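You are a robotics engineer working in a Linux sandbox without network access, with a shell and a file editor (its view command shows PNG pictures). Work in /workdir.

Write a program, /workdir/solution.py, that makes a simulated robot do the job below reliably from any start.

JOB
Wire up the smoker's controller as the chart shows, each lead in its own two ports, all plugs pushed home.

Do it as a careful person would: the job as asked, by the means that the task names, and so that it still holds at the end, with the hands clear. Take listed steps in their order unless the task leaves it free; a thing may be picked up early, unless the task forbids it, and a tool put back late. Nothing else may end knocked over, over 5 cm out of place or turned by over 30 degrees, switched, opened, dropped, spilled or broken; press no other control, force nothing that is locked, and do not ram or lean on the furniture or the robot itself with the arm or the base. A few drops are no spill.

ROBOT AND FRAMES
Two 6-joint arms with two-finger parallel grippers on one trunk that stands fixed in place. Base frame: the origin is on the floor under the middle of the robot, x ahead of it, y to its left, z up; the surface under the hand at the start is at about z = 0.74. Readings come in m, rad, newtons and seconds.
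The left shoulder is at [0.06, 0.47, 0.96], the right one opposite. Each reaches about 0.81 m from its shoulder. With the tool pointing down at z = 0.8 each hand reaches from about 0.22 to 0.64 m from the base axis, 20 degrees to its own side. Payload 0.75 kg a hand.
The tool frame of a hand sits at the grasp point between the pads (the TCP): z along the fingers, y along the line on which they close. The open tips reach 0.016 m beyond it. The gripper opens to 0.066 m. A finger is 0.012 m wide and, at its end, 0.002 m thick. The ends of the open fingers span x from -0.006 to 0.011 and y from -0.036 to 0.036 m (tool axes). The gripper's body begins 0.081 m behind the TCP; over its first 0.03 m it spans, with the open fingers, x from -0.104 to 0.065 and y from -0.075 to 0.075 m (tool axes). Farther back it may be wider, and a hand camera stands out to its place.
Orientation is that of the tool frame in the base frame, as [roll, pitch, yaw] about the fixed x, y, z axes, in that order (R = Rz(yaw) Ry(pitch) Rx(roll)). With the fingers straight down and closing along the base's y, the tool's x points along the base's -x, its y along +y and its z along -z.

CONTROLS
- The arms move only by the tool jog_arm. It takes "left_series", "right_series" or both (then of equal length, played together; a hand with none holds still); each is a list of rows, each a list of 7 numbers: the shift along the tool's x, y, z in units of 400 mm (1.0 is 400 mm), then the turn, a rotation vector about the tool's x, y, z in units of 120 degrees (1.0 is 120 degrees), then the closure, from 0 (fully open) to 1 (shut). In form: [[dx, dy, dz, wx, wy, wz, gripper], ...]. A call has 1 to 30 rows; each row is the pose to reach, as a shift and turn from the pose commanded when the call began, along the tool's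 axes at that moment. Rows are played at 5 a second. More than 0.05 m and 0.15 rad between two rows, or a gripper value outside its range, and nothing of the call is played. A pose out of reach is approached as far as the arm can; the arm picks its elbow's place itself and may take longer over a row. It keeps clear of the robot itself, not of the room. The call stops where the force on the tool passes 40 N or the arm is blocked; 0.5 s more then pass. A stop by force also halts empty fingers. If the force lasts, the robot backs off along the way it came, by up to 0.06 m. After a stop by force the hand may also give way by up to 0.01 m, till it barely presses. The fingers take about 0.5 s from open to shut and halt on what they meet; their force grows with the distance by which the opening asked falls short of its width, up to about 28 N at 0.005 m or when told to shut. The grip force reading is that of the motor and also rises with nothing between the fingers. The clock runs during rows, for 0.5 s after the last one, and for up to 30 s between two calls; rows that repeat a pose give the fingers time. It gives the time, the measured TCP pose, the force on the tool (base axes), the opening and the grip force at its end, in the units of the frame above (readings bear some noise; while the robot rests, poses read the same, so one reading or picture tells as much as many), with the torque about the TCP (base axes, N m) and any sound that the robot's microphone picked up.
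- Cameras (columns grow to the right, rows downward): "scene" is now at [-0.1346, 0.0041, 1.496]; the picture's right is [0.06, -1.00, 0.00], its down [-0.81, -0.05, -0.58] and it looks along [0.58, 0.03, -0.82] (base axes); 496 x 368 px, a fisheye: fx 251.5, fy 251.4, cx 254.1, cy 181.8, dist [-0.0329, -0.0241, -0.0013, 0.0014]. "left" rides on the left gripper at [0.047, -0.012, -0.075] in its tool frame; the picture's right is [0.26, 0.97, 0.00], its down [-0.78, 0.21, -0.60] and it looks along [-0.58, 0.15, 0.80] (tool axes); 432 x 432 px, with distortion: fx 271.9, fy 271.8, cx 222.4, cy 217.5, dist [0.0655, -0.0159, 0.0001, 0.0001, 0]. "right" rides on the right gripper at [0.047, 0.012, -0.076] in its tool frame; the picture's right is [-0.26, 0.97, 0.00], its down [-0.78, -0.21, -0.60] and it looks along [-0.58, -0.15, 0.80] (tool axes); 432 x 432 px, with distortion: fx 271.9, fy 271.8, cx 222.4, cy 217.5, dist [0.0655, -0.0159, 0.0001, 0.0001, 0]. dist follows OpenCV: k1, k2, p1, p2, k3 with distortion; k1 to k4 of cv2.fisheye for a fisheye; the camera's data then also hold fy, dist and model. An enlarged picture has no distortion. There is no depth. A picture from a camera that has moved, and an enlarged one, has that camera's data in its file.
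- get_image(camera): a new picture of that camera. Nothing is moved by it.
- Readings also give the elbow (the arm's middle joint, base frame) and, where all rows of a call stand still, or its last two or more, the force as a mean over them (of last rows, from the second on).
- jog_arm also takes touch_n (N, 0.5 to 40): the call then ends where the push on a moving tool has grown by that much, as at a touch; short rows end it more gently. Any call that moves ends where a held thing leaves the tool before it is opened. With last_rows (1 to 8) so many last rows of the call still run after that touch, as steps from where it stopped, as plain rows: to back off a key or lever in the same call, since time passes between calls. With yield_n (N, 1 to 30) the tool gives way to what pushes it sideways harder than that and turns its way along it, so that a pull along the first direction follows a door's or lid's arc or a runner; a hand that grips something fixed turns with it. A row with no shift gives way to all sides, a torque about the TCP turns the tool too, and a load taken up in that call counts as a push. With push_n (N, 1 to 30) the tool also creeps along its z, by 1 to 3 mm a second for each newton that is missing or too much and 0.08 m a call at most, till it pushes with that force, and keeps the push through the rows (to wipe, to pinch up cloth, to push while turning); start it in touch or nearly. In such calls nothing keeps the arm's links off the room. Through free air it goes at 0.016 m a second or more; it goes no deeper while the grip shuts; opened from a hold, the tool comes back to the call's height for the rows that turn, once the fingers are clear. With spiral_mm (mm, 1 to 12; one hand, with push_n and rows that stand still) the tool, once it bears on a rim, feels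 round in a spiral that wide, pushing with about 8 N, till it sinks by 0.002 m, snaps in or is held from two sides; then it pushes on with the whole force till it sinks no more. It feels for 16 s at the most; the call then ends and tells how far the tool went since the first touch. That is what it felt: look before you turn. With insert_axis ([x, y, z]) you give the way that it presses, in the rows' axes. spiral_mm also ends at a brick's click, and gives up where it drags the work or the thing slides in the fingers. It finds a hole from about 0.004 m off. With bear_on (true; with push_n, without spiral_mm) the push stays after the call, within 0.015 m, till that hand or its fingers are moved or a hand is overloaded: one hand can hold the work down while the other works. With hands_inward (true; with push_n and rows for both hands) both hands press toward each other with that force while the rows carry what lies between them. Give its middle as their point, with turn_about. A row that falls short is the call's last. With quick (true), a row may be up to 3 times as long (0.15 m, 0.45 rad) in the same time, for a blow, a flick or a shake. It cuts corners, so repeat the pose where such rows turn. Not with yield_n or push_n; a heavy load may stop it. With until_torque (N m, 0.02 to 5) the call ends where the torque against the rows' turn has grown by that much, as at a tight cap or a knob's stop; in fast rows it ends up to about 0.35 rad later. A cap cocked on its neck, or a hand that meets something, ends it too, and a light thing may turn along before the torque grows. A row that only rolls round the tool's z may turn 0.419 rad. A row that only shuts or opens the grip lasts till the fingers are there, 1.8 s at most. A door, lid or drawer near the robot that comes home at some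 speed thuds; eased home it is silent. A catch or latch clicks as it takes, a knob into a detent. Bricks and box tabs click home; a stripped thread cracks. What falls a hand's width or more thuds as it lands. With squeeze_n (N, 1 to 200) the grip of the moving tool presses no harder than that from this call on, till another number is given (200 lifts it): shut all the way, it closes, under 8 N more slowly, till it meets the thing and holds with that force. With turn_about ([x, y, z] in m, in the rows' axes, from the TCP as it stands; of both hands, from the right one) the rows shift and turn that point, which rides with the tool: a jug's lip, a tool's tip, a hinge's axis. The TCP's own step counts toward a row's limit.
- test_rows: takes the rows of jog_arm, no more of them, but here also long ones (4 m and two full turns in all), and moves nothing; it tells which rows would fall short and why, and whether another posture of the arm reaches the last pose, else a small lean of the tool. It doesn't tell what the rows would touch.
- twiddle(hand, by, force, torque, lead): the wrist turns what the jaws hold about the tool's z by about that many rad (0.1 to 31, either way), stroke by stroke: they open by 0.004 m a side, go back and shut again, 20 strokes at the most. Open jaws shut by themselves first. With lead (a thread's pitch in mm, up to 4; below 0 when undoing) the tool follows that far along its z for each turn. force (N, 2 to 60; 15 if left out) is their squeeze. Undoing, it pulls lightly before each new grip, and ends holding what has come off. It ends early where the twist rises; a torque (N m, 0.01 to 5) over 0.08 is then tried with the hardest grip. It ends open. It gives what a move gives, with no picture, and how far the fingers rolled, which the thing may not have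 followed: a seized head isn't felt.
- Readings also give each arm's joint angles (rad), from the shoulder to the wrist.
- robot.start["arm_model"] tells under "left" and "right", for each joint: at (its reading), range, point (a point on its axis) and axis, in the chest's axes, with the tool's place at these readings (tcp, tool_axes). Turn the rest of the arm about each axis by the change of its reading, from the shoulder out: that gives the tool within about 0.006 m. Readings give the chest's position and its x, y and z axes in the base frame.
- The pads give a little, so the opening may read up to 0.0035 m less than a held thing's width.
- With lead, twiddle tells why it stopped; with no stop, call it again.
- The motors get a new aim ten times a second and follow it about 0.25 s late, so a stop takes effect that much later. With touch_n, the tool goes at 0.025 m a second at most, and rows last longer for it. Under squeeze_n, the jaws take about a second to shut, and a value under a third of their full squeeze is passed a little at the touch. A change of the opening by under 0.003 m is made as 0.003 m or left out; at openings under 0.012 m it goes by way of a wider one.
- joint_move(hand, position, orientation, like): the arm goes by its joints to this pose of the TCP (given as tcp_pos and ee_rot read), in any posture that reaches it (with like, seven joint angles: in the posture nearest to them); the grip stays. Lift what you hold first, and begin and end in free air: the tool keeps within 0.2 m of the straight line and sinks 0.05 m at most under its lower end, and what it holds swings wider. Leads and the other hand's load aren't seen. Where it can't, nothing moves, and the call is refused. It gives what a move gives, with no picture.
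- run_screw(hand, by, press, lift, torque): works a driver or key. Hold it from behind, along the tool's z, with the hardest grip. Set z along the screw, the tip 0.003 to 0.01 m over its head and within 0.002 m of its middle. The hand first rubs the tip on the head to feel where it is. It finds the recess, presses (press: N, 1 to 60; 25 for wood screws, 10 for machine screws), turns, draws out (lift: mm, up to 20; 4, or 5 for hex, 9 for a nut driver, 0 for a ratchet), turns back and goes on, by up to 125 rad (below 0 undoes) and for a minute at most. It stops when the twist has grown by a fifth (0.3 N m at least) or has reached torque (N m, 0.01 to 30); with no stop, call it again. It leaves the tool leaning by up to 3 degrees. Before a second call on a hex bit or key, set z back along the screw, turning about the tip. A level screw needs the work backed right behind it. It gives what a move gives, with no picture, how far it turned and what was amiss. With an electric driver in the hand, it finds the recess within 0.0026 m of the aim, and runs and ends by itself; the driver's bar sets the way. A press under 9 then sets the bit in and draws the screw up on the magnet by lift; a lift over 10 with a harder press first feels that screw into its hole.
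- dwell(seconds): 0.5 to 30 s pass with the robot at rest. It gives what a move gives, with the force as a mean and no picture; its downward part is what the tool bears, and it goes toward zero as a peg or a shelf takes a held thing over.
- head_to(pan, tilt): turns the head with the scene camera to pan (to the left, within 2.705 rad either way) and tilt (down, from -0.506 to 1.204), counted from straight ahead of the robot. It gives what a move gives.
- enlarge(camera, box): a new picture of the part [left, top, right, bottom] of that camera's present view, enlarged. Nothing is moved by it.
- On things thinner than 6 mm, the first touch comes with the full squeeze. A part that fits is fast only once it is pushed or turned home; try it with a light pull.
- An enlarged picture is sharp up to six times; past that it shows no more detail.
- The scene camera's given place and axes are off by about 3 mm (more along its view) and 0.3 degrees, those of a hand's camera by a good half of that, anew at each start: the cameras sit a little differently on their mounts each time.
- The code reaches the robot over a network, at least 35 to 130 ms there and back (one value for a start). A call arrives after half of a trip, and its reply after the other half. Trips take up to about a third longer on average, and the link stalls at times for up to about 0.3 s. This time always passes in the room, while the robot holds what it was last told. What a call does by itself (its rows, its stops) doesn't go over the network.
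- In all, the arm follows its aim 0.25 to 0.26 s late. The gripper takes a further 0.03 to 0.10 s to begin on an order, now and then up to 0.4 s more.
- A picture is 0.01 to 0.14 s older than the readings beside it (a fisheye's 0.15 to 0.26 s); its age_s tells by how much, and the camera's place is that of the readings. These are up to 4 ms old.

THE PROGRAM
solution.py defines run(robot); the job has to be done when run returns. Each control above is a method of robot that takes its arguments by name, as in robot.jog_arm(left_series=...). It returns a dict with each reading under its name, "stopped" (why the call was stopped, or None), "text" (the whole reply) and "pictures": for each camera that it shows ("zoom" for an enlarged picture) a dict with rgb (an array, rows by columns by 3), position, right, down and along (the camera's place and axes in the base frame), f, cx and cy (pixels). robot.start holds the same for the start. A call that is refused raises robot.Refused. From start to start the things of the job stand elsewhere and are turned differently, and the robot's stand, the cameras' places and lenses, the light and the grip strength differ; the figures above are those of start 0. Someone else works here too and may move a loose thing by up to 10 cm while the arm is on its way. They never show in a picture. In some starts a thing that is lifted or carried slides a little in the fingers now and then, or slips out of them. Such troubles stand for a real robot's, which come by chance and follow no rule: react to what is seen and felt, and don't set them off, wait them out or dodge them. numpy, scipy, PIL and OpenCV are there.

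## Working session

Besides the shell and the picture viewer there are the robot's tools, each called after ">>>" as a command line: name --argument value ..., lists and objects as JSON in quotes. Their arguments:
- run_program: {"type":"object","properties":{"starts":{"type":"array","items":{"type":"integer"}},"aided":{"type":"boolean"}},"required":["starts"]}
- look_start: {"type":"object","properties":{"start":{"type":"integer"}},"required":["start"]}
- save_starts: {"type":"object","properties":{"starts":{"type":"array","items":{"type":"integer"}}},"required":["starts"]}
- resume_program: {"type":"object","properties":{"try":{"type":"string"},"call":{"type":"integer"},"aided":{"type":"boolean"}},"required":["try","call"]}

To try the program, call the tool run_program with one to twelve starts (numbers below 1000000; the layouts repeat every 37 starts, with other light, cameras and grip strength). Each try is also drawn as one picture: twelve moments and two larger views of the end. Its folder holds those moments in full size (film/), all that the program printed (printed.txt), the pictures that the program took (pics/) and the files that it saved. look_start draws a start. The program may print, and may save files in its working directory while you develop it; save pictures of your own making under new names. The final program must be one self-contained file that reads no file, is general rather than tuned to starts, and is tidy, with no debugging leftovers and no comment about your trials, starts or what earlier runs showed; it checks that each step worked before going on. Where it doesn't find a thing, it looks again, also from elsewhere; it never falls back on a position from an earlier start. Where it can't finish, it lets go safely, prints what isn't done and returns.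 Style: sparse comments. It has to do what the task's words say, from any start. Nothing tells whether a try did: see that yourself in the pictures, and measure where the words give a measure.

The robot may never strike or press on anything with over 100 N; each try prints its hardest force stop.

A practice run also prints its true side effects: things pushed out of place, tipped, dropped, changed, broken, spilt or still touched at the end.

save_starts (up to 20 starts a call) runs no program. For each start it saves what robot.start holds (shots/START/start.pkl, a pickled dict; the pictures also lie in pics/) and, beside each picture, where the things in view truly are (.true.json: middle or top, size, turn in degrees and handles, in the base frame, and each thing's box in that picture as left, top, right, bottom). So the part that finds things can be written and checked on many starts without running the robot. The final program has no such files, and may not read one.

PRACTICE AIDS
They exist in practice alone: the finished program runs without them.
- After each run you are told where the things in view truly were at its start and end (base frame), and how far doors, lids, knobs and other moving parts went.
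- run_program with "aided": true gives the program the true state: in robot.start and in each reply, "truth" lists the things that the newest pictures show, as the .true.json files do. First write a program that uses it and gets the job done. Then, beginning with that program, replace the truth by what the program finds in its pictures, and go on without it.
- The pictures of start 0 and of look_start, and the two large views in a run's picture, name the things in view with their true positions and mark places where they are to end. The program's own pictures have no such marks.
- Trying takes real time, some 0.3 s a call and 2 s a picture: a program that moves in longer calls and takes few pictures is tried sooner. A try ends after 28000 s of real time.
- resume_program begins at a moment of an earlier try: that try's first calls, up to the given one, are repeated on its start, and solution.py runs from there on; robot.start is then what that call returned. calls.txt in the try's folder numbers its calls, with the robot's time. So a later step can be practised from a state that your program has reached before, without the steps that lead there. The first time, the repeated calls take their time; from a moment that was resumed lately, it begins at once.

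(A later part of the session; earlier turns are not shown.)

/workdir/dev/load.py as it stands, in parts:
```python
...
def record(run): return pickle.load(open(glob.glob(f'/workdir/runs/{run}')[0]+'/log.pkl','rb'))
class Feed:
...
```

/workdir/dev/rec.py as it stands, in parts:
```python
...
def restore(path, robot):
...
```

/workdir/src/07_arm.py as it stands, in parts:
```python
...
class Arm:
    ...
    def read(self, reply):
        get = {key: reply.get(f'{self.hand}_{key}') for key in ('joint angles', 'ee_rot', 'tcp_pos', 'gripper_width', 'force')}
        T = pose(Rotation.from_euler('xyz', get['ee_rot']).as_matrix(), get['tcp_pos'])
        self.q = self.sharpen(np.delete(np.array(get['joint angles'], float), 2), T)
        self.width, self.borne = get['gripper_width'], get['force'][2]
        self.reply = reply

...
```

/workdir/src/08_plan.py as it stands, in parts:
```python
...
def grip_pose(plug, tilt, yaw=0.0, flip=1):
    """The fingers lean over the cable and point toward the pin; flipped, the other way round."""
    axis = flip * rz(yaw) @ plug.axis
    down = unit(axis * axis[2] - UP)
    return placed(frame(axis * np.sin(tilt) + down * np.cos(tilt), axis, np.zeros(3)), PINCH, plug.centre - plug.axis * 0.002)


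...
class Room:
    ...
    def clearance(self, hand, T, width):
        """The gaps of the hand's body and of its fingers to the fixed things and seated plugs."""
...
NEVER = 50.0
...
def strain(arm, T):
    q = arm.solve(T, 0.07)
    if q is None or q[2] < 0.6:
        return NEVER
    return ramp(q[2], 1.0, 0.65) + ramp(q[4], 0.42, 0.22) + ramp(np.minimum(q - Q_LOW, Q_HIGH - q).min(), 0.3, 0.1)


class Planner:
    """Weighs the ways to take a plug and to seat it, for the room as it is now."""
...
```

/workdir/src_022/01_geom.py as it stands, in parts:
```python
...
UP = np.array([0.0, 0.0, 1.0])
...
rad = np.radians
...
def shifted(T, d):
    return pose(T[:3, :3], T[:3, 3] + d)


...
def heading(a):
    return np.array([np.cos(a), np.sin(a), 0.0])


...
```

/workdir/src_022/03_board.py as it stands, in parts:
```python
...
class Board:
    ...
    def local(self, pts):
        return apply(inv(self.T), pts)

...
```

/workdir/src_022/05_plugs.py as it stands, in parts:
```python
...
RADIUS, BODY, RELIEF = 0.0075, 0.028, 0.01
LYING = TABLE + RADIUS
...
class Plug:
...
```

```bash
cd /workdir; cat src/07_arm.py; cat dev/main.py dev/rec.py dev/load.py dev/build.sh dev/sum.sh dev/ed.py dev/pick.py
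```

```text
# Driving the soft arms

BAND = np.array([0.003, 0.02, 0.007, 0.002, 0.003, 0.002])  # rad of command that friction takes up
STIFFNESS = np.array([200.0, 170, 300, 50, 95, 20])
FIX_DOUBT = np.r_[[0.05] * 6, 0.006, 0.006, 0.002, 0.002, 0.002, 0.003, [0.004] * 3]
SPAN = 0.066


class Arm:
    """Joint vectors are as the motors read them; poses are true ones, through the learned fix."""

    def __init__(self, robot, hand):
        self.robot, self.hand = robot, hand
        self.fix, self.sightings = np.zeros(15), []  # joint offsets, base shift, camera mount
        self.read(robot.start)
        self.order, self.centre = fk(hand, self.q), np.zeros(6)
        self.closure, self.heard, self.upset = 0.0, '', False
        self.lens = View(robot.start['pictures'][hand])
        self.white = white_point(self.lens.rgb)
        self.mount = inv(fk(hand, self.q)) @ self.lens.given

    def sharpen(self, q, T):
        weight = np.repeat([1e4, 1e3], 3)
        J = jacobian(self.hand, q) * weight[:, None]
        return q + np.linalg.solve(J.T @ J + np.eye(6) * 400 ** 2, J.T @ (twist(fk(self.hand, q), T) * weight))

    def read(self, reply):
        get = {key: reply.get(f'{self.hand}_{key}') for key in ('joint angles', 'ee_rot', 'tcp_pos', 'gripper_width', 'force')}
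        T = pose(Rotation.from_euler('xyz', get['ee_rot']).as_matrix(), get['tcp_pos'])
        self.q = self.sharpen(np.delete(np.array(get['joint angles'], float), 2), T)
        self.width, self.borne = get['gripper_width'], get['force'][2]
        self.reply = reply

    def tool(self, q, fix=None):
        fix = self.fix if fix is None else fix
        return shifted(fk(self.hand, q + fix[:6]), fix[6:9])

    def camera(self, q, fix=None):
        return self.tool(q, fix) @ self.mount @ nudge((self.fix if fix is None else fix)[9:])

    @property
    def T(self):
        return self.tool(self.q)

    def solve(self, T, margin=0.04):
        found = ik(self.hand, shifted(T, -self.fix[6:9]))
        if found:
            q = wrap(found[0] - self.fix[:6])
            if (q > Q_LOW + margin).all() and (q < Q_HIGH - margin).all() and q[4] > 2 * margin:
                return q
        return None

    def reach(self, T):
        q = self.solve(T, 0.01)
        if q is None:
            raise Trouble(f'the {self.hand} arm does not reach there')
        return q

    def look(self, pts=None, pad=0):
        """A picture from this hand, enlarged round the given points."""
        if pts is None:
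            view = View(self.robot.get_image(camera=self.hand)['pictures'][self.hand])
        else:
            self.lens.T = self.camera(self.q)
            view = View(self.robot.enlarge(camera=self.hand, box=self.lens.box(pts, pad))['pictures']['zoom'])
        view.q = self.sharpen(self.q, view.given @ inv(self.mount))
        view.T, view.white = self.camera(view.q), self.white
        free = np.ones(view.rgb.shape[:2], np.uint8)
        for corners in finger_corners(self.width):
            uv = np.clip(view.project(apply(self.tool(view.q), corners)), -9999, 9999)
            cv2.fillConvexPoly(free, cv2.convexHull(np.int32(uv)), 0)
        view.free = cv2.erode(free, np.ones((7, 7), np.uint8))
        return view

    def learn(self, view, covariance):
        wobble = np.diag(np.repeat([0.0006, 0.002], 3) ** 2)
        self.sightings.append((view.q, view.T, np.linalg.cholesky(np.linalg.inv(covariance + wobble)).T))

        def misfit(fix):
            errors = [(inv(T) @ self.camera(q, fix), W) for q, T, W in self.sightings]
            return np.r_[np.ravel([W @ np.r_[D[:3, 3], rotv(D[:3, :3])] for D, W in errors]), fix / FIX_DOUBT]

        sol = least_squares(misfit, self.fix, x_scale=FIX_DOUBT, loss='soft_l1', f_scale=2, max_nfev=12)
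        self.fix = sol.x
        return norm(sol.fun[-21:-15])

    def ordered(self):
        found = ik(self.hand, self.order)
        return min(found, key=lambda q: np.abs(q - self.q).sum()) if found else self.q + self.centre

    def play(self, aims, step=0.04, hold=0):
        """Send joint aims as rows."""
        rows, last = [], self.ordered()
        for aim in aims:
            poses = [fk(self.hand, last + (aim - last) * t) for t in np.linspace(0, 1, 7)]
            rates = np.array([twist(a, b) for a, b in zip(poses, poses[1:])]) * 6
            n = int(max(norm(rates[:, :3], axis=1).max() / step, norm(rates[:, 3:], axis=1).max() / 0.135,
                        np.abs(aim - last).max() / 0.25)) + 1
            rows += [fk(self.hand, last + (aim - last) * k / n) for k in range(1, n + 1)]
            last = aim
        rows += [rows[-1] if rows else self.order] * hold
        self.heard = ''
        for i in range(0, len(rows), 30):
            steps = [inv(self.order) @ T for T in rows[i:i + 30]]
            series = [[*map(float, np.r_[D[:3, 3] / 0.4, rotv(D[:3, :3]) / rad(120), self.closure])] for D in steps]
            try:
                reply = self.robot.jog_arm(**{self.hand + '_series': series})
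            except self.robot.Refused as refusal:
                raise self.halted(f'refused to move: {refusal}')
            self.read(reply)
            self.heard += str(reply.get('heard') or '')
            self.upset |= 'pop' in self.heard or bool(reply['stopped'])
            self.order = rows[i:i + 30][-1]
            if reply['stopped'] or 'out of reach' in reply['text']:
                raise self.halted(reply['stopped'] or 'fell short of a pose')

    def halted(self, why):
        self.order, self.centre = fk(self.hand, self.q), np.zeros(6)
        return Trouble(f'the {self.hand} arm {why}')

    def follow(self, path, step=0.04, free=True, hold=0):
        """Go along joint waypoints, leading each joint by its friction."""
        last, aims = self.q, []
        lead = np.clip((self.ordered() - self.q - self.centre) / BAND, -1, 1)
        for q in path:
            moving = np.abs(q - last) > 0.0006
            lead = np.where(moving, np.sign(q - last), lead)
            if not aims and len(path) > 1:
                aims.append(last + self.centre + BAND * lead)
            aims.append(q + self.centre + BAND * lead)
            before, last = last, q
        self.play(aims, step, hold)
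        if free:
            slack = self.ordered() - self.q
            slid = (self.q - before) * lead > 0.002
            self.centre += 0.7 * slid * (slack - BAND * lead - self.centre)
            self.centre = np.clip(self.centre, slack - BAND, slack + BAND)

    def straight(self, goal, step=0.02):
        start = self.T
        e = twist(start, goal)
        n = int(max(norm(e[:3]) / step, norm(e[3:]) / 0.12)) + 1
        path = [self.reach(pose(rotm(e[3:] * k / n) @ start[:3, :3], start[:3, 3] + e[:3] * k / n)) for k in range(1, n + 1)]
        if n > 1 and np.abs(np.diff(path, axis=0)).max() > 1:
            raise Trouble(f'the {self.hand} wrist would have to swing round')
        return path

    def aimed(self, q, point, place):
        """The joints that bring a point of the tool to a place, the wrist staying as it is."""
        q = q.copy()
        for _ in range(3):
            at = apply(self.tool(q), point)
            J = np.array([apply(self.tool(q + d), point) - at for d in np.eye(6)[:3] * 1e-4]).T / 1e-4
            q[:3] += np.linalg.solve(J.T @ J + np.eye(3) * 0.001, J.T @ (place - at))
            q[2] = np.clip(q[2], 0.6, 2.9)
        return q

    def sweep(self, start, point, route, goal):
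        """Waypoints that take a point of the tool along a route of (place, share of the wrist's turn)."""
        path = [start]
        stations = [(apply(self.tool(start), point), 0), *route, (apply(self.tool(goal), point), 1)]
        for (a, s), (b, t) in zip(stations, stations[1:]):
            n = int(max(norm(b - a) / 0.028, (t - s) * np.abs(goal - start)[3:].sum() / 0.15)) + 1
            for k in np.arange(1, n + 1) / n:
                wrist = start[3:] + (goal - start)[3:] * (s + (t - s) * k)
                path.append(self.aimed(np.r_[path[-1][:3], wrist], point, a + (b - a) * k))
        return path[1:-1] + [goal]

    def slide(self, way):
        """Waypoints that shift the tool, turning it only where its reach leaves no choice."""
        try:
            return self.straight(shifted(self.T, way))
        except Trouble:
            return self.sweep(self.q, np.zeros(3), [], self.aimed(self.q, np.zeros(3), self.T[:3, 3] + way))

    def line(self, goal, step=0.02, free=True):
        self.follow(self.straight(goal, step), step * 1.3, free)

    def settle(self, goal, tolerance=0.001, tries=3):
        for _ in range(tries):
            if norm(twist(self.T, goal)[:3]) > tolerance:
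                self.line(goal)

    def press(self, goal, point, force):
        """Aim beyond a pose by as much as gives this force at a point of the tool."""
        lever = self.T[:3, :3] @ point
        give = jacobian(self.hand, self.q).T @ np.r_[force, np.cross(lever, force)] / STIFFNESS
        self.play([self.reach(goal) + self.centre + give + BAND * np.clip(give / 0.002, -1, 1)], 0.01, 2)

    def relax(self):
        self.play([self.q + self.centre], 0.02, 1)

    def fingers(self, width, rows=3):
        self.closure = float(np.clip(1 - width / SPAN, 0, 1))
        self.play([], hold=rows)


RESUME = None
def run(robot):
    rec = Rec(robot); job = None
    try:
        if RESUME:
            rec.n0 = RESUME[1]
            job = restore(f'/workdir/runs/{RESUME[0]}/state_{RESUME[1]}.pkl', rec)
        else:
            job = Job(rec)
            job.prepare()
        job.wire()
        print('DONE')
    except Trouble as t:
        print('GAVE UP', t); job.let_go(); job.report()
    finally:
        rec.save()
        print('\n' * 2100)

# ---- dev only: recording and replay
import pickle as _pk, os as _os
class Rec:
    n0 = 0
    def __init__(s, robot, replay=None, upto=0):
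        s.robot, s.Refused, s.log, s.queue = robot, getattr(robot, 'Refused', KeyError), [], []
        if replay:
            old = _pk.load(open(replay, 'rb'))
            s.log.append(old[0]); s.start = s.unpack(old[0][2]); s.queue = old[1:1 + upto]
        else:
            s.start = robot.start; s.log.append(('start', {}, s.pack(robot.start)))
    def pack(s, r):
        r = dict(r); r['pictures'] = {k: dict(p, rgb=cv2.imencode('.png', p['rgb'])[1]) for k, p in r.get('pictures', {}).items()}; return r
    def unpack(s, r):
        r = dict(r); r['pictures'] = {k: dict(p, rgb=cv2.imdecode(p['rgb'], 1)) for k, p in r['pictures'].items()}; return r
    def __getattr__(s, name):
        def call(**k):
            if s.queue:
                e = s.queue.pop(0); assert e[0] == name, ('replay mismatch', len(s.log), e[0], name)
                s.log.append(e); return s.unpack(e[2])
            if s.robot is None: raise SystemExit('end of replay')
            r = getattr(s.robot, name)(**k); s.log.append((name, k, s.pack(r))); return r
        return call
    @property
    def n(s): return len(s.log) - 1 + s.n0
    def save(s): _pk.dump(s.log, open('log.pkl', 'wb'))
def say(*a):
    print(*[np.array2string(np.asarray(x, float), precision=4 if np.abs(x).max() < 2 else 1, suppress_small=True, max_line_width=200).replace('  ', ' ') if isinstance(x, (np.ndarray, list, float, np.floating)) else x for x in a], flush=True)
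_MINE = ('Job', 'Arm', 'Board', 'Room', 'View', 'Plug', 'Grip', 'Move')
class _Save(_pk.Pickler):
    def persistent_id(s, o):
        if isinstance(o, Rec): return 'ROBOT'
        if isinstance(o, type) and o.__name__ in _MINE: return o.__name__
def mark(job):
    if not isinstance(job.robot, Rec) or job.robot.robot is None: return
    n = max(i for i, e in enumerate(job.robot.log) if e[0] in ('jog_arm', 'dwell', 'head_to', 'start')) + job.robot.n0
    sheets = job.board.sheets; job.board.sheets = {z: np.uint8(np.round(v)) for z, v in sheets.items()}
    keep, job.mishaps = job.mishaps, None
    with open(f'state_{n}.pkl', 'wb') as f: _Save(f).dump(job)
    job.mishaps = keep
    job.board.sheets = sheets; print('MARK', n, 't', round(job.robot.log[n - job.robot.n0][2].get('time', 0)), flush=True)
def restore(path, robot):
    class _Load(_pk.Unpickler):
        def persistent_load(s, k): return robot if k == 'ROBOT' else globals()[k]
    job = _Load(open(path, 'rb')).load(); job.board.sheets = {z: np.float32(v) for z, v in job.board.sheets.items()}
    job.mishaps = (Trouble, robot.Refused, ValueError, cv2.error)
    for k, v in dict(sighted={}, seatings=[0] * 12, heights={}).items(): job.__dict__.setdefault(k, v)
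    for a in job.arms.values(): a.__dict__.setdefault('upset', False)
    return job
import sys, pickle, glob, time; sys.path.insert(0,'/workdir/dev')
from mont import mont
for _f in sorted(glob.glob('/workdir/src/0*.py')): exec(compile(open(_f).read(),_f,'exec'))
np.set_printoptions(precision=4,suppress=True,linewidth=170)
exec(open('/workdir/dev/rec.py').read())
def record(run): return pickle.load(open(glob.glob(f'/workdir/runs/{run}')[0]+'/log.pkl','rb'))
class Feed:
    "serves the recorded reply number i to whatever is asked"
    def __init__(s,L): s.L=L; s.start=Rec.unpack(s,L[0][2]); s.i=0
    def __getattr__(s,n): return lambda **k: Rec.unpack(s,s.L[s.i][2])
def hand_view(job,i):
    L=job.robot.L; arm=job.arms[L[i][1]['camera']]
    j=max(k for k in range(i) if 'left_tcp_pos' in L[k][2]); arm.read(L[j][2]); job.robot.i=i
    return arm.look() if L[i][0]=='get_image' else arm.look(np.array([[0,0,0.]]))
def replay_board(run):
    L=record(run); rec=Rec(None,glob.glob(f'/workdir/runs/{run}')[0]+'/log.pkl',10**6); job=Job(rec); job.find_board()
    job.robot=Feed(L)
    for a in job.arms.values(): a.robot=job.robot
    return job,L
def old_board(s):
    L=record(f'011_start{s}'); wide=View(L[0]['pic']); white=white_point(wide.rgb)
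    V=[View(e['pic']) for e in L]
    b=Board(spot_board(wide)[1],V[1:4])
    for v in V: v.white=white; v.T=v.given@b.camera_error
    return b,V,L
def harvested(pattern,kind):
    out=[]
    for f in sorted(glob.glob(f'/workdir/dev/h_{pattern}.pkl')):
        for e in pickle.load(open(f,'rb')):
            if e['kind']==kind:
                v=View.__new__(View); v.__dict__.update(e['view']); v.masks=None; e['view']=v; e['run']=f.split('h_')[1][:-4]
                e['given']=Plug(*e['given']); e['seen']=e['seen'] and Plug(*e['seen']); out.append(e)
    return out
#!/bin/bash
cd /workdir; cat src/0*.py dev/rec.py "$@" > solution.py; python3 -m py_compile solution.py && echo built
#!/bin/bash
# short account of runs
for d in /workdir/runs/$1_start${2:-*}; do echo "== $(basename $d)"; python3 - $d <<'P'
import sys,re
out=''
for l in open(sys.argv[1]+'/printed.txt'):
    l=l.rstrip(); w=l.split()
    if not w: continue
    if w[0]=='MOVE':
        m=re.match(r'MOVE (\d+) (\w)\w+ (\w\w\w)\w* \[(.*?)\] port (\w+) \[(.*?)\] (\S+) ?(\w*)',l)
        xy=[float(x) for x in m[4].split()]; a=[round(float(x)) for x in m[6].split()]
        out+=f'\n{m[1]} {m[2]} {m[3]} {xy[0]:.2f},{xy[1]:.2f} p{m[5]} {a} {"flip" if m[7]=="-1" else ""}{m[8]}'.replace(', ',' ')
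    elif w[0]=='dab': out+='.'
    elif w[0]=='ring' and float(w[1])<0.55: out+='?'
    elif w[0]=='lay': out+=' L'+w[4]
    elif w[0]=='seated': out+=' '+w[1][0]+'%.1f'%float(l.split('[')[1].split(']')[0].split()[2])
    elif w[0] in('Trying','GAVE','DONE','Traceback') or 'Error' in w[0]: out+=' !'+l.replace('Trying again: the ','')[:70]
    elif w[0]=='inspect': last=l
print(out.strip())
P
done
class Ed:
    def __init__(s,name): import glob; s.p=glob.glob(f'/workdir/src/{name}*')[0]; s.s=open(s.p).read()
    def sub(s,old,new,cnt=1):
        assert s.s.count(old)>=1,old
        s.s=s.s.replace(old,new) if cnt==0 else s.s.replace(old,new,cnt); s.save(); return s
    def block(s,start,end,new):
        a=s.s.index(start); b=s.s.index(end,a+1) if end else len(s.s); s.s=s.s[:a]+new+s.s[b:]; s.save(); return s
    def save(s): open(s.p,'w').write(s.s)
"""pick.py cols size run:idx,idx run:idx ... (idx may be 'bN' = last hand picture before call N)"""
import sys,pickle,glob,cv2,numpy as np
sys.path.insert(0,'/workdir/dev'); from mont import mont
ims,lab=[],[]
for a in sys.argv[3:]:
    run,sel=a.split(':'); r,s=run.split('_'); L=pickle.load(open(f'/workdir/runs/{r}_start{s}/log.pkl','rb'))
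    for t in sel.split(','):
        if t[0]=='b': idx=[max(i for i in range(1,min(int(t[1:]),len(L))) if L[i][2]['pictures'] and L[i][1]['camera']!='scene')]
        elif t[0]=='s': idx=[i for i in range(1,min(int(t[1:-1])+1,len(L))) if L[i][2]['pictures'] and L[i][1]['camera']=='scene'][-3:]; idx=[idx['lmr'.index(t[-1])]]
        elif '-' in t: x,y=map(int,t.split('-')); idx=[i for i in range(x,min(y+1,len(L))) if L[i][2]['pictures'] and L[i][1]['camera']!='scene']
        else: idx=[int(t)]
        for i in idx: ims.append((255*(cv2.imdecode(list(L[i][2]['pictures'].values())[0]['rgb'],1)[...,::-1]/255.)**0.8).astype(np.uint8)); lab.append(f'{s}:{i}')
mont(ims,int(sys.argv[1]),int(sys.argv[2]),labels=lab); print(len(ims))
```

```bash
cd /workdir; dev/sum.sh 025 19; dev/sum.sh 025 20; dev/sum.sh 025 17; ls runs/025_start19 runs/025_start19/film; grep -n "survey\|options" runs/025_start19/printed.txt | cut -c1-330
```

```text
== 025_start19
63 r gre 0.33,-0.17 p11 [40 0 -20 40]  L0.17. T-0.8
97 r gre 0.38,-0.31 p4 [24 15 -10 0] ?.. T-0.1
141 r blu 0.31,-0.44 p5 [40 0 -20 40]  L0.17. T0.1
177 r blu 0.36,-0.49 p10 [32 0 0 0] . T0.2
210 l red 0.38,0.44 p0 [40 0 20 -40]  L0.17. T0.7
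245 l red 0.39,0.31 p7 [24 0 -10 0] .. T-0.1
284 l yel 0.42,0.01 p8 [32 0 -20 40]  L0.17. T-0.1
322 r yel 0.44,-0.18 pNone [0 0 0 0] flip
345 r yel 0.32,-0.15 p3 [32 15 0 0] . T0.0
380 l pur 0.33,0.23 p2 [40 0 30 -30]  L0.17. T-0.6
416 l pur 0.32,0.16 p9 [32 0 -20 0] . T-0.1 !GAVE UP no way was found to take what is left
== 025_start20
63 r ora 0.34,-0.45 p6 [40 0 20 -40]  L0.17. T0.3
98 l ora 0.30,0.22 p1 [24 0 0 0] . T0.5
132 r blu 0.33,-0.10 p5 [40 0 -20 40]  L0.17. T0.0
168 r blu 0.28,-0.51 p10 [40 0 0 0] . T-0.5
202 l pur 0.29,-0.04 p2 [32 0 30 -30]  L0.17. T-0.2
237 l pur 0.28,0.26 p9 [24 0 -20 0] . T0.1
274 l yel 0.39,0.30 p8 [32 0 -20 40]  L0.17.. T-0.3
318 r yel 0.33,-0.20 p3 [32 30 0 0] . T-0.3
354 r gre 0.24,-0.14 p4 [40 45 -40 20]  L0.17. T-0.7
397 r gre 0.30,-0.40 p11 [40 -15 0 0] . T-0.7 !GAVE UP no way was found to take what is left
== 025_start17
63 r gre 0.35,-0.17 p4 [40 0 -40 20]  L0.17.. T-0.7
104 r gre 0.34,-0.43 p11 [40 0 0 0] . T-0.7
139 l red 0.47,0.39 p0 [32 0 40 -10]  L0.17. T-0.0
175 l red 0.36,0.36 p7 [40 0 -30 0] . T-0.6
209 r blu 0.43,-0.47 p5 [40 0 -20 40]  L0.17. T0.2
246 r blu 0.42,-0.57 p10 [32 0 0 0] .. T-0.5
287 r ora 0.42,-0.40 p6 [40 0 20 -50]  L0.09. T0.5
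324 l ora 0.56,-0.00 p1 [40 -20 -60 0] UNPLUG !left arm stopped in row 2 (left hand): the force on the tool passed it
347 r yel 0.33,-0.06 pNone [0 0 0 0] 
371 r yel 0.46,-0.31 p3 [40 0 -40 20]  L0.17. T-0.8
409 r yel 0.39,-0.33 p8 [32 -15 0 0] . T-0.2
443 l pur 0.35,0.30 pNone [0 0 0 0] 
469 r pur 0.37,-0.28 p9 [40 0 -20 40]  L0.17. T-0.7
506 r pur 0.43,-0.22 pNone [0 0 0 0] 
529 r pur 0.35,-0.14 p2 [32 0 30 0] ... T0.5 !GAVE UP no way was found to take what is left
runs/025_start19:
calls.txt
film
film.png
log.pkl
pics
printed.txt
solution.py
state_136.pkl
state_172.pkl
state_205.pkl
state_239.pkl
state_278.pkl
state_316.pkl
state_339.pkl
state_374.pkl
state_410.pkl
state_445.pkl
state_60.pkl
state_93.pkl

runs/025_start19/film:
00_0s.png
01_16s.png
02_55s.png
03_80s.png
04_124s.png
05_162s.png
06_230s.png
07_286s.png
08_394s.png
09_492s.png
10_643s.png
11_696s.png
6:survey red0:0.382/0.437/102/0.90,0.459/0.113/-78/0.88 ora0:0.455/-0.034/90/0.90,0.466/-0.367/-84/0.84 yel1:0.416/0.348/90/0.92,0.416/0.014/-90/0.91 gre0:0.332/-0.174/102/0.94,0.419/-0.497/-72/0.93 blu0:0.264/-0.110/96/0.95,0.314/-0.441/-78/0.93 pur0:0.414/-0.096/-72/0.93,0.328/0.227/102/0.93
7:options red:2.0 yel:7.3 gre:1.2 blu:2.0 pur:3.7
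27:survey red0:0.382/0.437/102/0.90,0.459/0.113/-78/0.88 ora2:0.455/-0.034/90/0.90,0.466/-0.367/-84/0.84 yel1:0.416/0.348/90/0.92,0.416/0.014/-90/0.91 gre0:0.375/-0.311/-150/0.94 blu0:0.264/-0.110/96/0.95,0.314/-0.441/-78/0.93 pur0:0.414/-0.096/-72/0.93,0.328/0.227/102/0.92
28:options red:2.0 yel:5.6 gre:-7.0 blu:1.0 pur:3.7
52:survey red0:0.383/0.437/102/0.90,0.459/0.113/-78/0.88 ora0:0.455/-0.034/90/0.90,0.466/-0.367/-84/0.84 yel1:0.416/0.348/90/0.92,0.416/0.014/-90/0.91 blu0:0.264/-0.110/96/0.95,0.314/-0.441/-78/0.93 pur0:0.414/-0.096/-72/0.93,0.328/0.227/102/0.93
53:options red:2.0 yel:5.6 blu:0.7 pur:3.7
72:survey red0:0.383/0.437/102/0.90,0.459/0.113/-78/0.88 ora0:0.455/-0.034/90/0.90,0.466/-0.367/-84/0.84 yel1:0.416/0.348/90/0.92,0.416/0.014/-90/0.91 blu0:0.356/-0.491/-156/0.89 pur0:0.414/-0.096/-72/0.93,0.328/0.227/102/0.93
73:options red:2.0 yel:5.6 blu:-8.8 pur:3.7
92:survey red0:0.382/0.437/102/0.90,0.459/0.113/-78/0.88 ora0:0.455/-0.034/90/0.90,0.466/-0.367/-84/0.84 yel1:0.416/0.348/90/0.92,0.416/0.014/-90/0.91 pur0:0.414/-0.096/-72/0.93,0.328/0.227/102/0.93
93:options red:2.0 yel:4.6 pur:3.7
112:survey red1:0.389/0.313/-156/0.92 ora1:0.455/-0.034/90/0.90,0.466/-0.367/-84/0.84 yel1:0.415/0.014/-90/0.91,0.420/0.350/84/0.84 pur0:0.414/-0.096/-72/0.93,0.328/0.227/102/0.93
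113:options red:-7.8 yel:4.7 pur:3.6
133:survey ora0:0.455/-0.034/90/0.89,0.466/-0.367/-84/0.84 yel0:0.420/0.348/90/0.92,0.415/0.014/-90/0.91 pur0:0.414/-0.096/-72/0.93,0.328/0.227/102/0.93
134:options yel:2.3 pur:2.6
153:survey ora2:0.455/-0.034/90/0.90,0.466/-0.367/-84/0.84 yel0:0.435/-0.180/-174/0.87 pur0:0.414/-0.096/-72/0.93,0.328/0.227/102/0.92
154:options yel:-4.9 pur:1.7
164:survey ora3:0.455/-0.034/90/0.90,0.466/-0.367/-84/0.84 yel0:0.323/-0.148/-162/0.94 pur0:0.414/-0.096/-72/0.93,0.328/0.227/102/0.92
165:options yel:-8.3 pur:1.7
185:survey ora0:0.455/-0.034/90/0.90,0.466/-0.367/-84/0.84 pur0:0.414/-0.096/-72/0.93,0.328/0.227/102/0.92
186:options pur:1.7
205:survey ora0:0.455/-0.034/90/0.90,0.466/-0.367/-84/0.84 pur0:0.315/0.161/180/0.91
206:options pur:-8.0
225:survey ora0:0.455/-0.034/90/0.90,0.466/-0.367/-84/0.84
226:options
227:survey
228:options
229:survey
230:options
231:survey
232:options
233:survey
234:options
235:survey
236:options
237:survey
238:options
239:survey
240:options
241:survey ora0:0.465/-0.366/-84/0.85
242:options
243:survey ora0:0.455/-0.034/90/0.93
244:options
245:survey
246:options
247:survey
248:options
249:survey ora0:0.455/-0.031/90/0.96
250:options
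```

```bash
cd /workdir; python3 dev/pick.py 3 420 025_19:s999l,s999m,s999r 025_20:s999l,s999m,s999r 025_17:s999l,s999m,s999r
```

```text
9
```

View /workdir/pics/m.png

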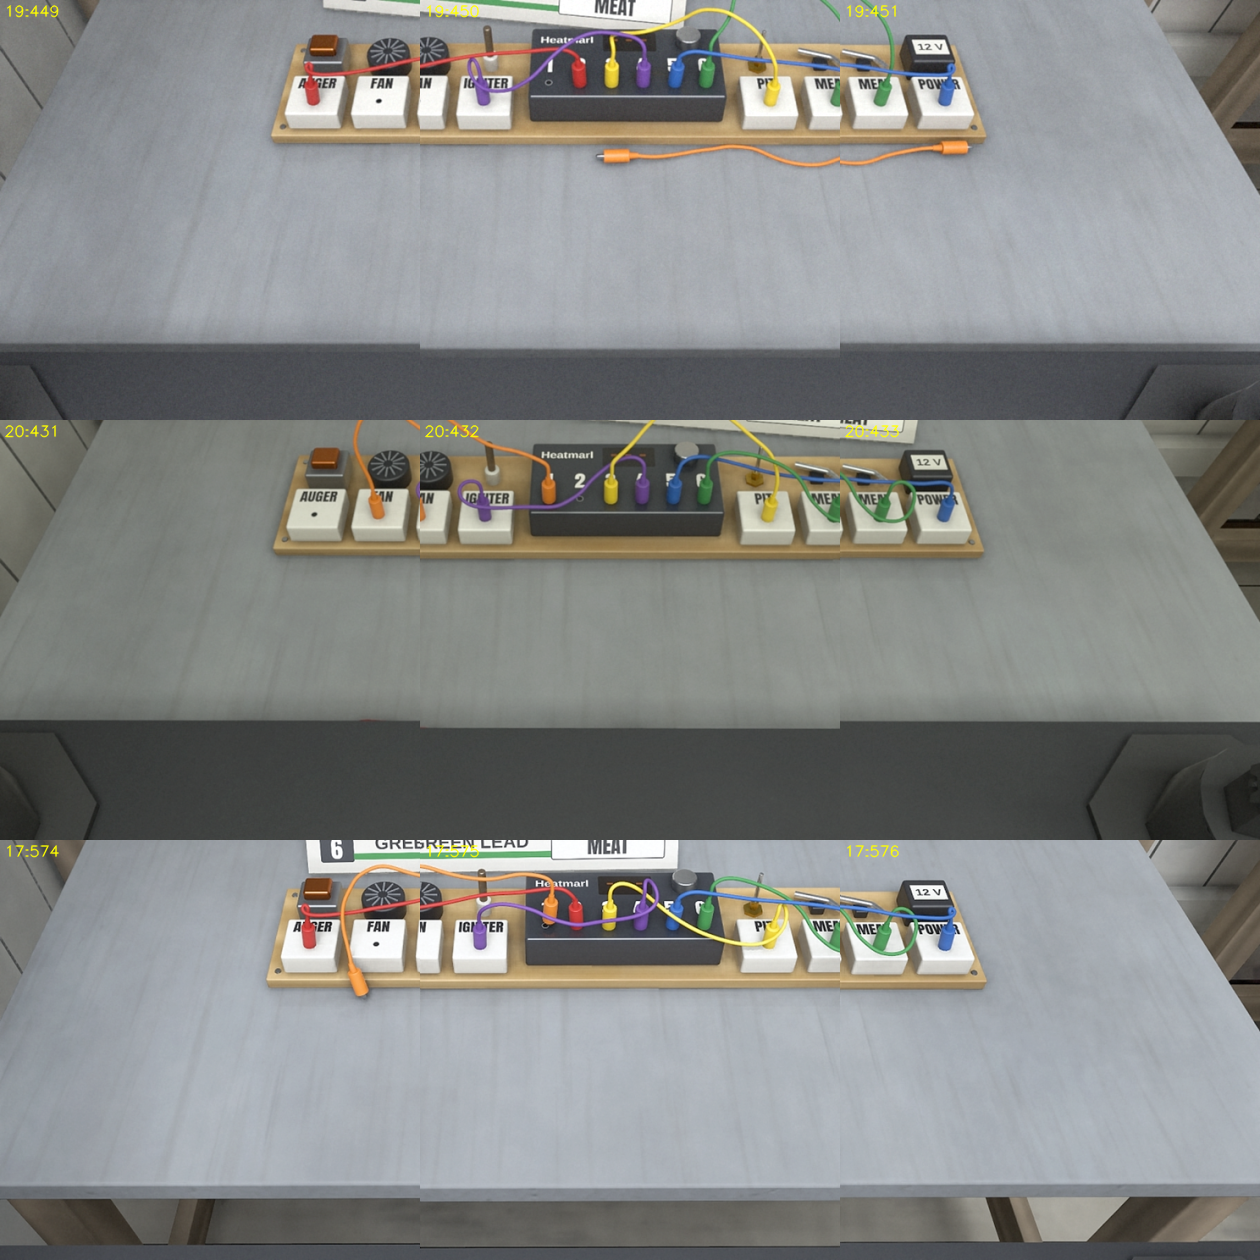

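View /workdir/runs/025_start19/film.png

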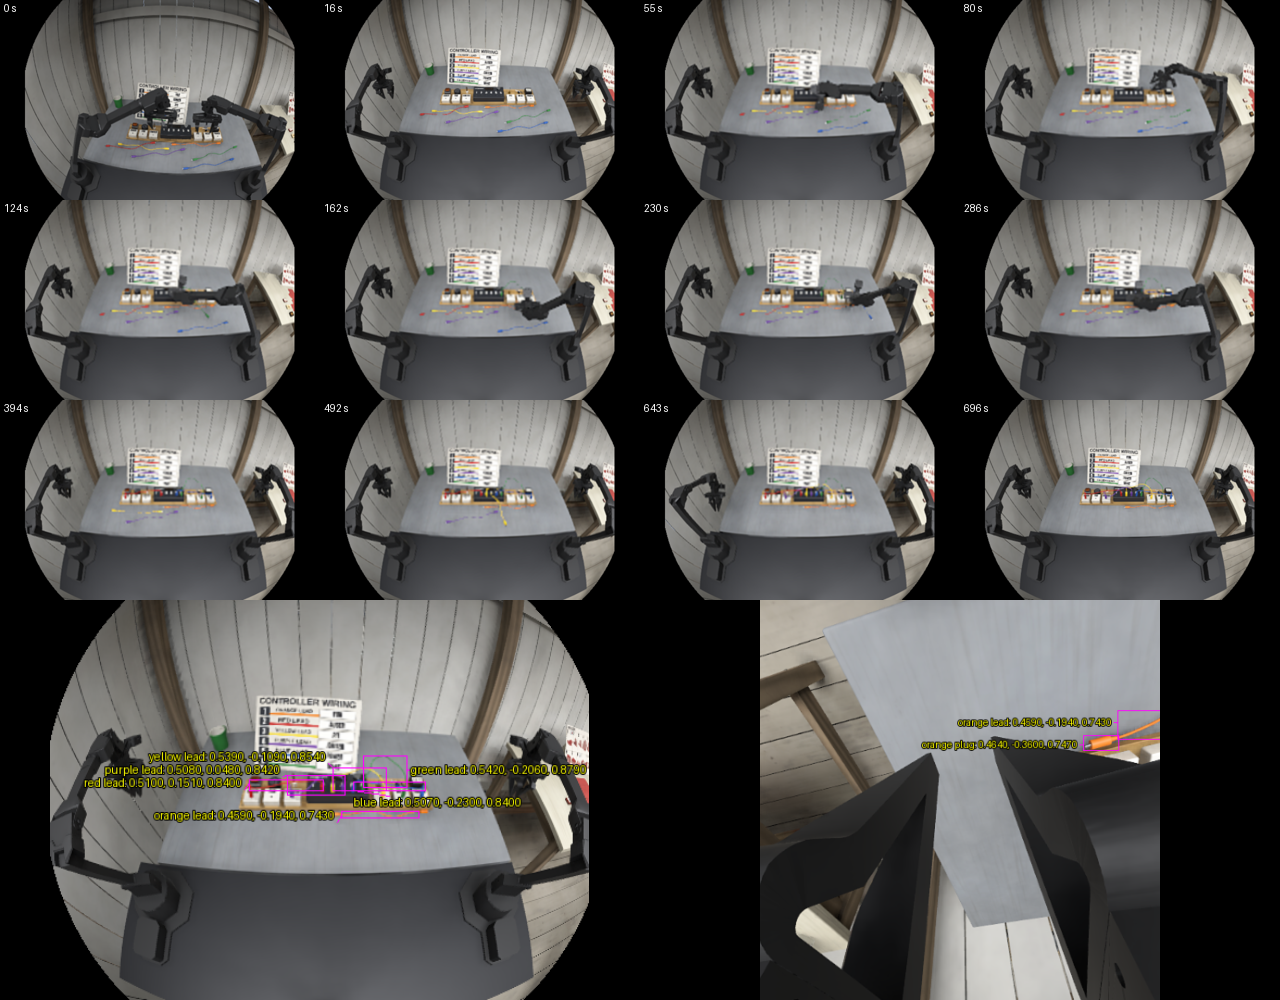

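```bash
cd /workdir; cat > dev/why.py <<'E'
import sys
exec(open('/workdir/dev/load.py').read())
def load(run,n):
    L=record(run); return restore(f'/workdir/runs/{run}/state_{n}.pkl',Feed(L))
def table(job,plug,tilts=(40,20,0,-20,-35),yaws=(0,15,-15,30,-30,45,-45),op=0.024):
    P=Planner(job)
    print('plug local',job.board.local(plug.centre))
    for arm in P.arms:
        for flip in (1,-1):
            for t in tilts:
                row=[]
                for y in yaws:
                    T=grip_pose(plug,rad(t),rad(y),flip)
                    s=strain(arm,T)+strain(arm,shifted(T,UP*0.08))
                    opening = 2 * (RADIUS / np.cos(rad(y)) + 0.005 * abs(np.tan(rad(y))) + 0.004)
                    b,f=job.room.clearance(arm.hand,T,opening)
                    row.append('     --      ' if s>=NEVER else f'{s:4.1f}/{b*1000:3.0f}/{f*1000:3.0f} ')
                if any('/' in r for r in row): print(arm.hand[0],f'{flip:2d} {t:3d}',*row)
if __name__=='__main__':
    job=load('025_start19',445); job.strands={}
    for p in (Plug('orange',[0.455,-0.034,LYING],heading(rad(90)),0.9),Plug('orange',[0.466,-0.367,LYING],heading(rad(-84)),0.9)): table(job,p)
    job=load('025_start20',427); job.strands={}
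    for p in (Plug('red',[0.204,0.297,LYING],heading(rad(90)),0.9),Plug('red',[0.204,-0.033,LYING],heading(rad(-90)),0.9)): table(job,p)
E
python3 dev/why.py; grep -n "survey" runs/025_start20/printed.txt | tail -14 | cut -c1-200
```

```text
plug local [-0.0482  0.0107  0.7475]
l  1 -20  2.0/ -3/  0   0.8/  3/ -1       --        0.4/  9/ -2       --        0.4/ 18/ -3       --      
l  1 -35  0.2/ -2/ -1   0.0/  6/  0   1.2/ -5/ -9   0.2/ 14/ -1       --        0.2/ 33/ -2       --      
l -1  40  0.1/ -0/ -2   0.0/ -0/  0   0.9/-20/-11   1.5/ 13/ -1       --        1.8/ 20/ -2       --      
l -1  20  1.6/ -4/  0   0.5/  3/ -1       --        1.3/  8/ -2       --            --            --      
r  1  40  0.0/ -7/ -2   0.1/-12/-11   0.0/ -0/  0   1.0/-28/-21   1.7/ 13/ -1       --            --      
r  1  20  0.0/ -3/  0   0.1/ -1/ -4   0.0/ -4/ -1   1.0/ -7/-10   0.1/  7/ -2       --            --      
r -1 -20  0.0/  1/  0   0.1/ -1/ -3   0.0/ -3/ -1   1.0/ -2/ -8   0.0/  7/ -2       --        0.0/ 14/ -3 
r -1 -35  0.0/ -7/ -1   0.1/ -3/ -9   0.0/ -2/  0   0.8/-13/-18   0.5/ 10/ -1       --        1.2/ 27/ -2 
plug local [-0.0369 -0.3222  0.7475]
r  1  40  0.0/ -5/ -8   0.0/ -2/-10   0.0/-17/-11   0.0/  8/-11   0.0/-21/-21   0.0/ 20/-11   0.2/-32/-24 
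r  1  20  0.0/ 11/ -8   0.0/ 11/-10   0.0/ -4/-12   0.0/ 11/-11   0.0/ -6/-16   0.0/ 22/-11   0.0/-15/-18 
r  1   0  0.0/ 10/ -9   0.0/ 10/-10   0.0/ 10/ -9   0.0/ 12/-12   0.0/  9/-12   0.0/ 19/-12   0.0/ 11/-13 
r  1 -20  0.0/  6/ -9   0.0/ -2/-11   0.0/ 14/-10   0.0/ -4/-17   0.0/ 23/-12   0.0/ -4/-18   0.0/ 37/-14 
r  1 -35  0.0/  8/-10   0.0/ -4/-11   0.0/ 23/ -9   0.0/-14/-15   0.0/ 43/-12   0.0/-21/-21   0.0/ 44/-12 
r -1  40  0.0/  9/-11   0.0/ -4/-11   0.0/ 20/ -9   0.0/-14/-16   0.0/ 20/-11   0.0/-27/-24   0.0/ 20/-12 
r -1  20  0.0/  5/ -9   0.0/ -1/-11   0.0/ 15/-10   0.0/ -6/-17   0.0/ 25/-12   0.0/ -6/-19   0.0/ 32/-14 
r -1   0  0.0/ 10/ -9   0.0/  9/-11   0.0/ 10/ -9   0.0/ 11/-12   0.0/ 10/-12   0.0/ 14/-12   0.0/ 14/-13 
r -1 -20  0.0/ 11/ -8   0.0/ 14/-10   0.0/ -1/-12   0.0/ 11/-11   0.0/ -4/-15   0.0/ 22/-11   0.0/ -4/-17 
r -1 -35  0.0/ -0/ -8   0.0/ -1/-10   0.0/ -5/-13   0.0/  8/-11   0.0/-15/-20   0.0/ 23/-12   0.0/-21/-20 
plug local [-0.2523  0.3367  0.7475]
l  1  40  0.0/-40/-15   0.0/-33/ -9   0.0/-45/-32   0.0/-16/ -2   0.0/-76/-47   0.0/ -5/ -2   0.0/-80/-58 
l  1  20  0.0/-16/-15   0.0/-16/-15   0.0/-32/-28   0.0/-16/-14   0.0/-37/-39   0.0/ -7/-11   0.0/-37/-42 
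l  1   0  0.0/ -6/-15   0.0/ -6/-22   0.0/ -1/-23   0.0/ -6/-25   0.0/ -1/-26   0.0/ -6/-26   0.0/ -1/-28 
l  1 -20  0.2/-14/-15   0.5/-30/-27   0.0/-14/-16   1.6/-32/-37   0.0/-14/-16       --        0.0/ -6/-14 
l  1 -35      --            --        1.2/-31/-11       --        0.3/-16/ -6       --        0.1/ -5/ -2 
l -1  40  0.0/-40/-15       --        0.0/-33/ -9       --        0.0/-16/ -2       --        0.0/ -5/ -2 
l -1  20  0.2/-16/-15   0.5/-32/-28   0.0/-16/-15   0.7/-37/-39   0.0/-16/-14   3.3/-37/-42   0.0/ -7/-11 
l -1   0  0.0/ -1/-15   0.0/ -1/-23   0.0/ -1/-22   1.6/ -1/-26   0.0/ -6/-25       --        0.0/ -6/-26 
l -1 -20  0.1/-14/-15   1.0/-14/-16   0.0/-14/-27       --        0.0/-27/-37       --        0.0/-32/-39 
l -1 -35  0.7/-31/-15   2.1/-31/-11   0.2/-31/-31       --        0.0/-37/-44       --        0.0/-54/-52 
plug local [-0.2513  0.0067  0.7475]
l  1  40  0.6/-40/-15       --        0.0/-33/ -9   1.3/-76/-47   0.0/-16/ -2   0.0/-80/-58   0.0/ -5/ -2 
l  1  20  0.0/-16/-15       --        0.0/-16/-15   0.0/-37/-39   0.0/-16/-14   0.0/-37/-42   0.0/ -7/-11 
l  1   0  0.4/ -1/-15       --        0.0/ -1/-22   1.3/ -1/-26   0.0/ -6/-25   0.0/ -1/-28   0.0/ -6/-26 
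l  1 -20  3.1/-14/-15       --        1.7/-14/-27   3.9/-14/-16   0.6/-27/-37   2.1/ -6/-14   0.1/-32/-39 
l -1  20      --            --        2.3/-32/-28       --        0.8/-37/-39   2.8/ -7/-11   0.2/-37/-42 
l -1   0  0.0/ -6/-15   0.0/ -6/-22   0.0/ -1/-23   0.0/ -6/-25   0.0/ -1/-26   0.0/ -6/-26   0.0/ -1/-28 
l -1 -20  0.0/-14/-15   0.0/-30/-27   0.0/-14/-16   0.0/-32/-37   0.0/-14/-16   0.0/-32/-39   0.0/ -6/-14 
l -1 -35  0.7/-31/-15       --        0.0/-31/-11   1.4/-55/-44   0.0/-16/ -6   0.0/-56/-52   0.0/ -5/ -2 
r  1  40      --            --            --        0.7/-76/-47       --        0.1/-80/-58       --      
r  1  20  0.0/-16/-15   0.0/-32/-28   0.0/-16/-15   0.0/-37/-39   0.0/-16/-14   0.0/-37/-42   0.0/ -7/-11 
r  1   0  0.0/ -6/-15   0.0/ -1/-23   0.0/ -6/-22   0.0/ -1/-26   0.0/ -6/-25   0.0/ -1/-28   0.0/ -6/-26 
r  1 -20  0.1/-14/-15   0.0/-14/-16   0.4/-30/-27   0.0/-14/-16   0.3/-32/-37   0.0/ -6/-14   0.0/-32/-39 
r  1 -35  1.3/-31/-15   0.0/-31/-11       --        0.0/-16/ -6   2.7/-55/-44   0.0/ -5/ -2   0.2/-56/-52 
r -1  40  0.7/-40/-15   0.0/-33/ -9       --        0.0/-16/ -2   1.7/-76/-47   0.0/ -5/ -2   0.0/-80/-58 
r -1  20  0.2/-16/-15   0.0/-16/-15       --        0.0/-16/-14   0.4/-37/-39   0.0/ -7/-11   0.0/-37/-42 
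r -1   0  0.1/ -1/-15   0.0/ -1/-22       --        0.0/ -6/-25   2.2/ -1/-26   0.0/ -6/-26   0.0/ -1/-28 
r -1 -20  0.6/-14/-15   0.0/-14/-27       --        0.0/-27/-37       --        0.0/-32/-39   0.2/ -6/-14 
r -1 -35  1.6/-31/-15   0.6/-31/-31       --        0.2/-37/-44       --        0.0/-54/-52   0.9/ -5/ -2 
197:survey gre2:0.297/-0.400/174/0.95
218:survey
220:survey
222:survey red0:0.204/0.295/90/0.95
224:survey
226:survey
228:survey red0:0.205/0.297/90/0.91
230:survey red0:0.202/-0.033/-90/0.85
232:survey
234:survey
236:survey red0:0.205/-0.033/-90/0.92
238:survey
240:survey
242:survey red0:0.206/-0.033/-90/0.87
```

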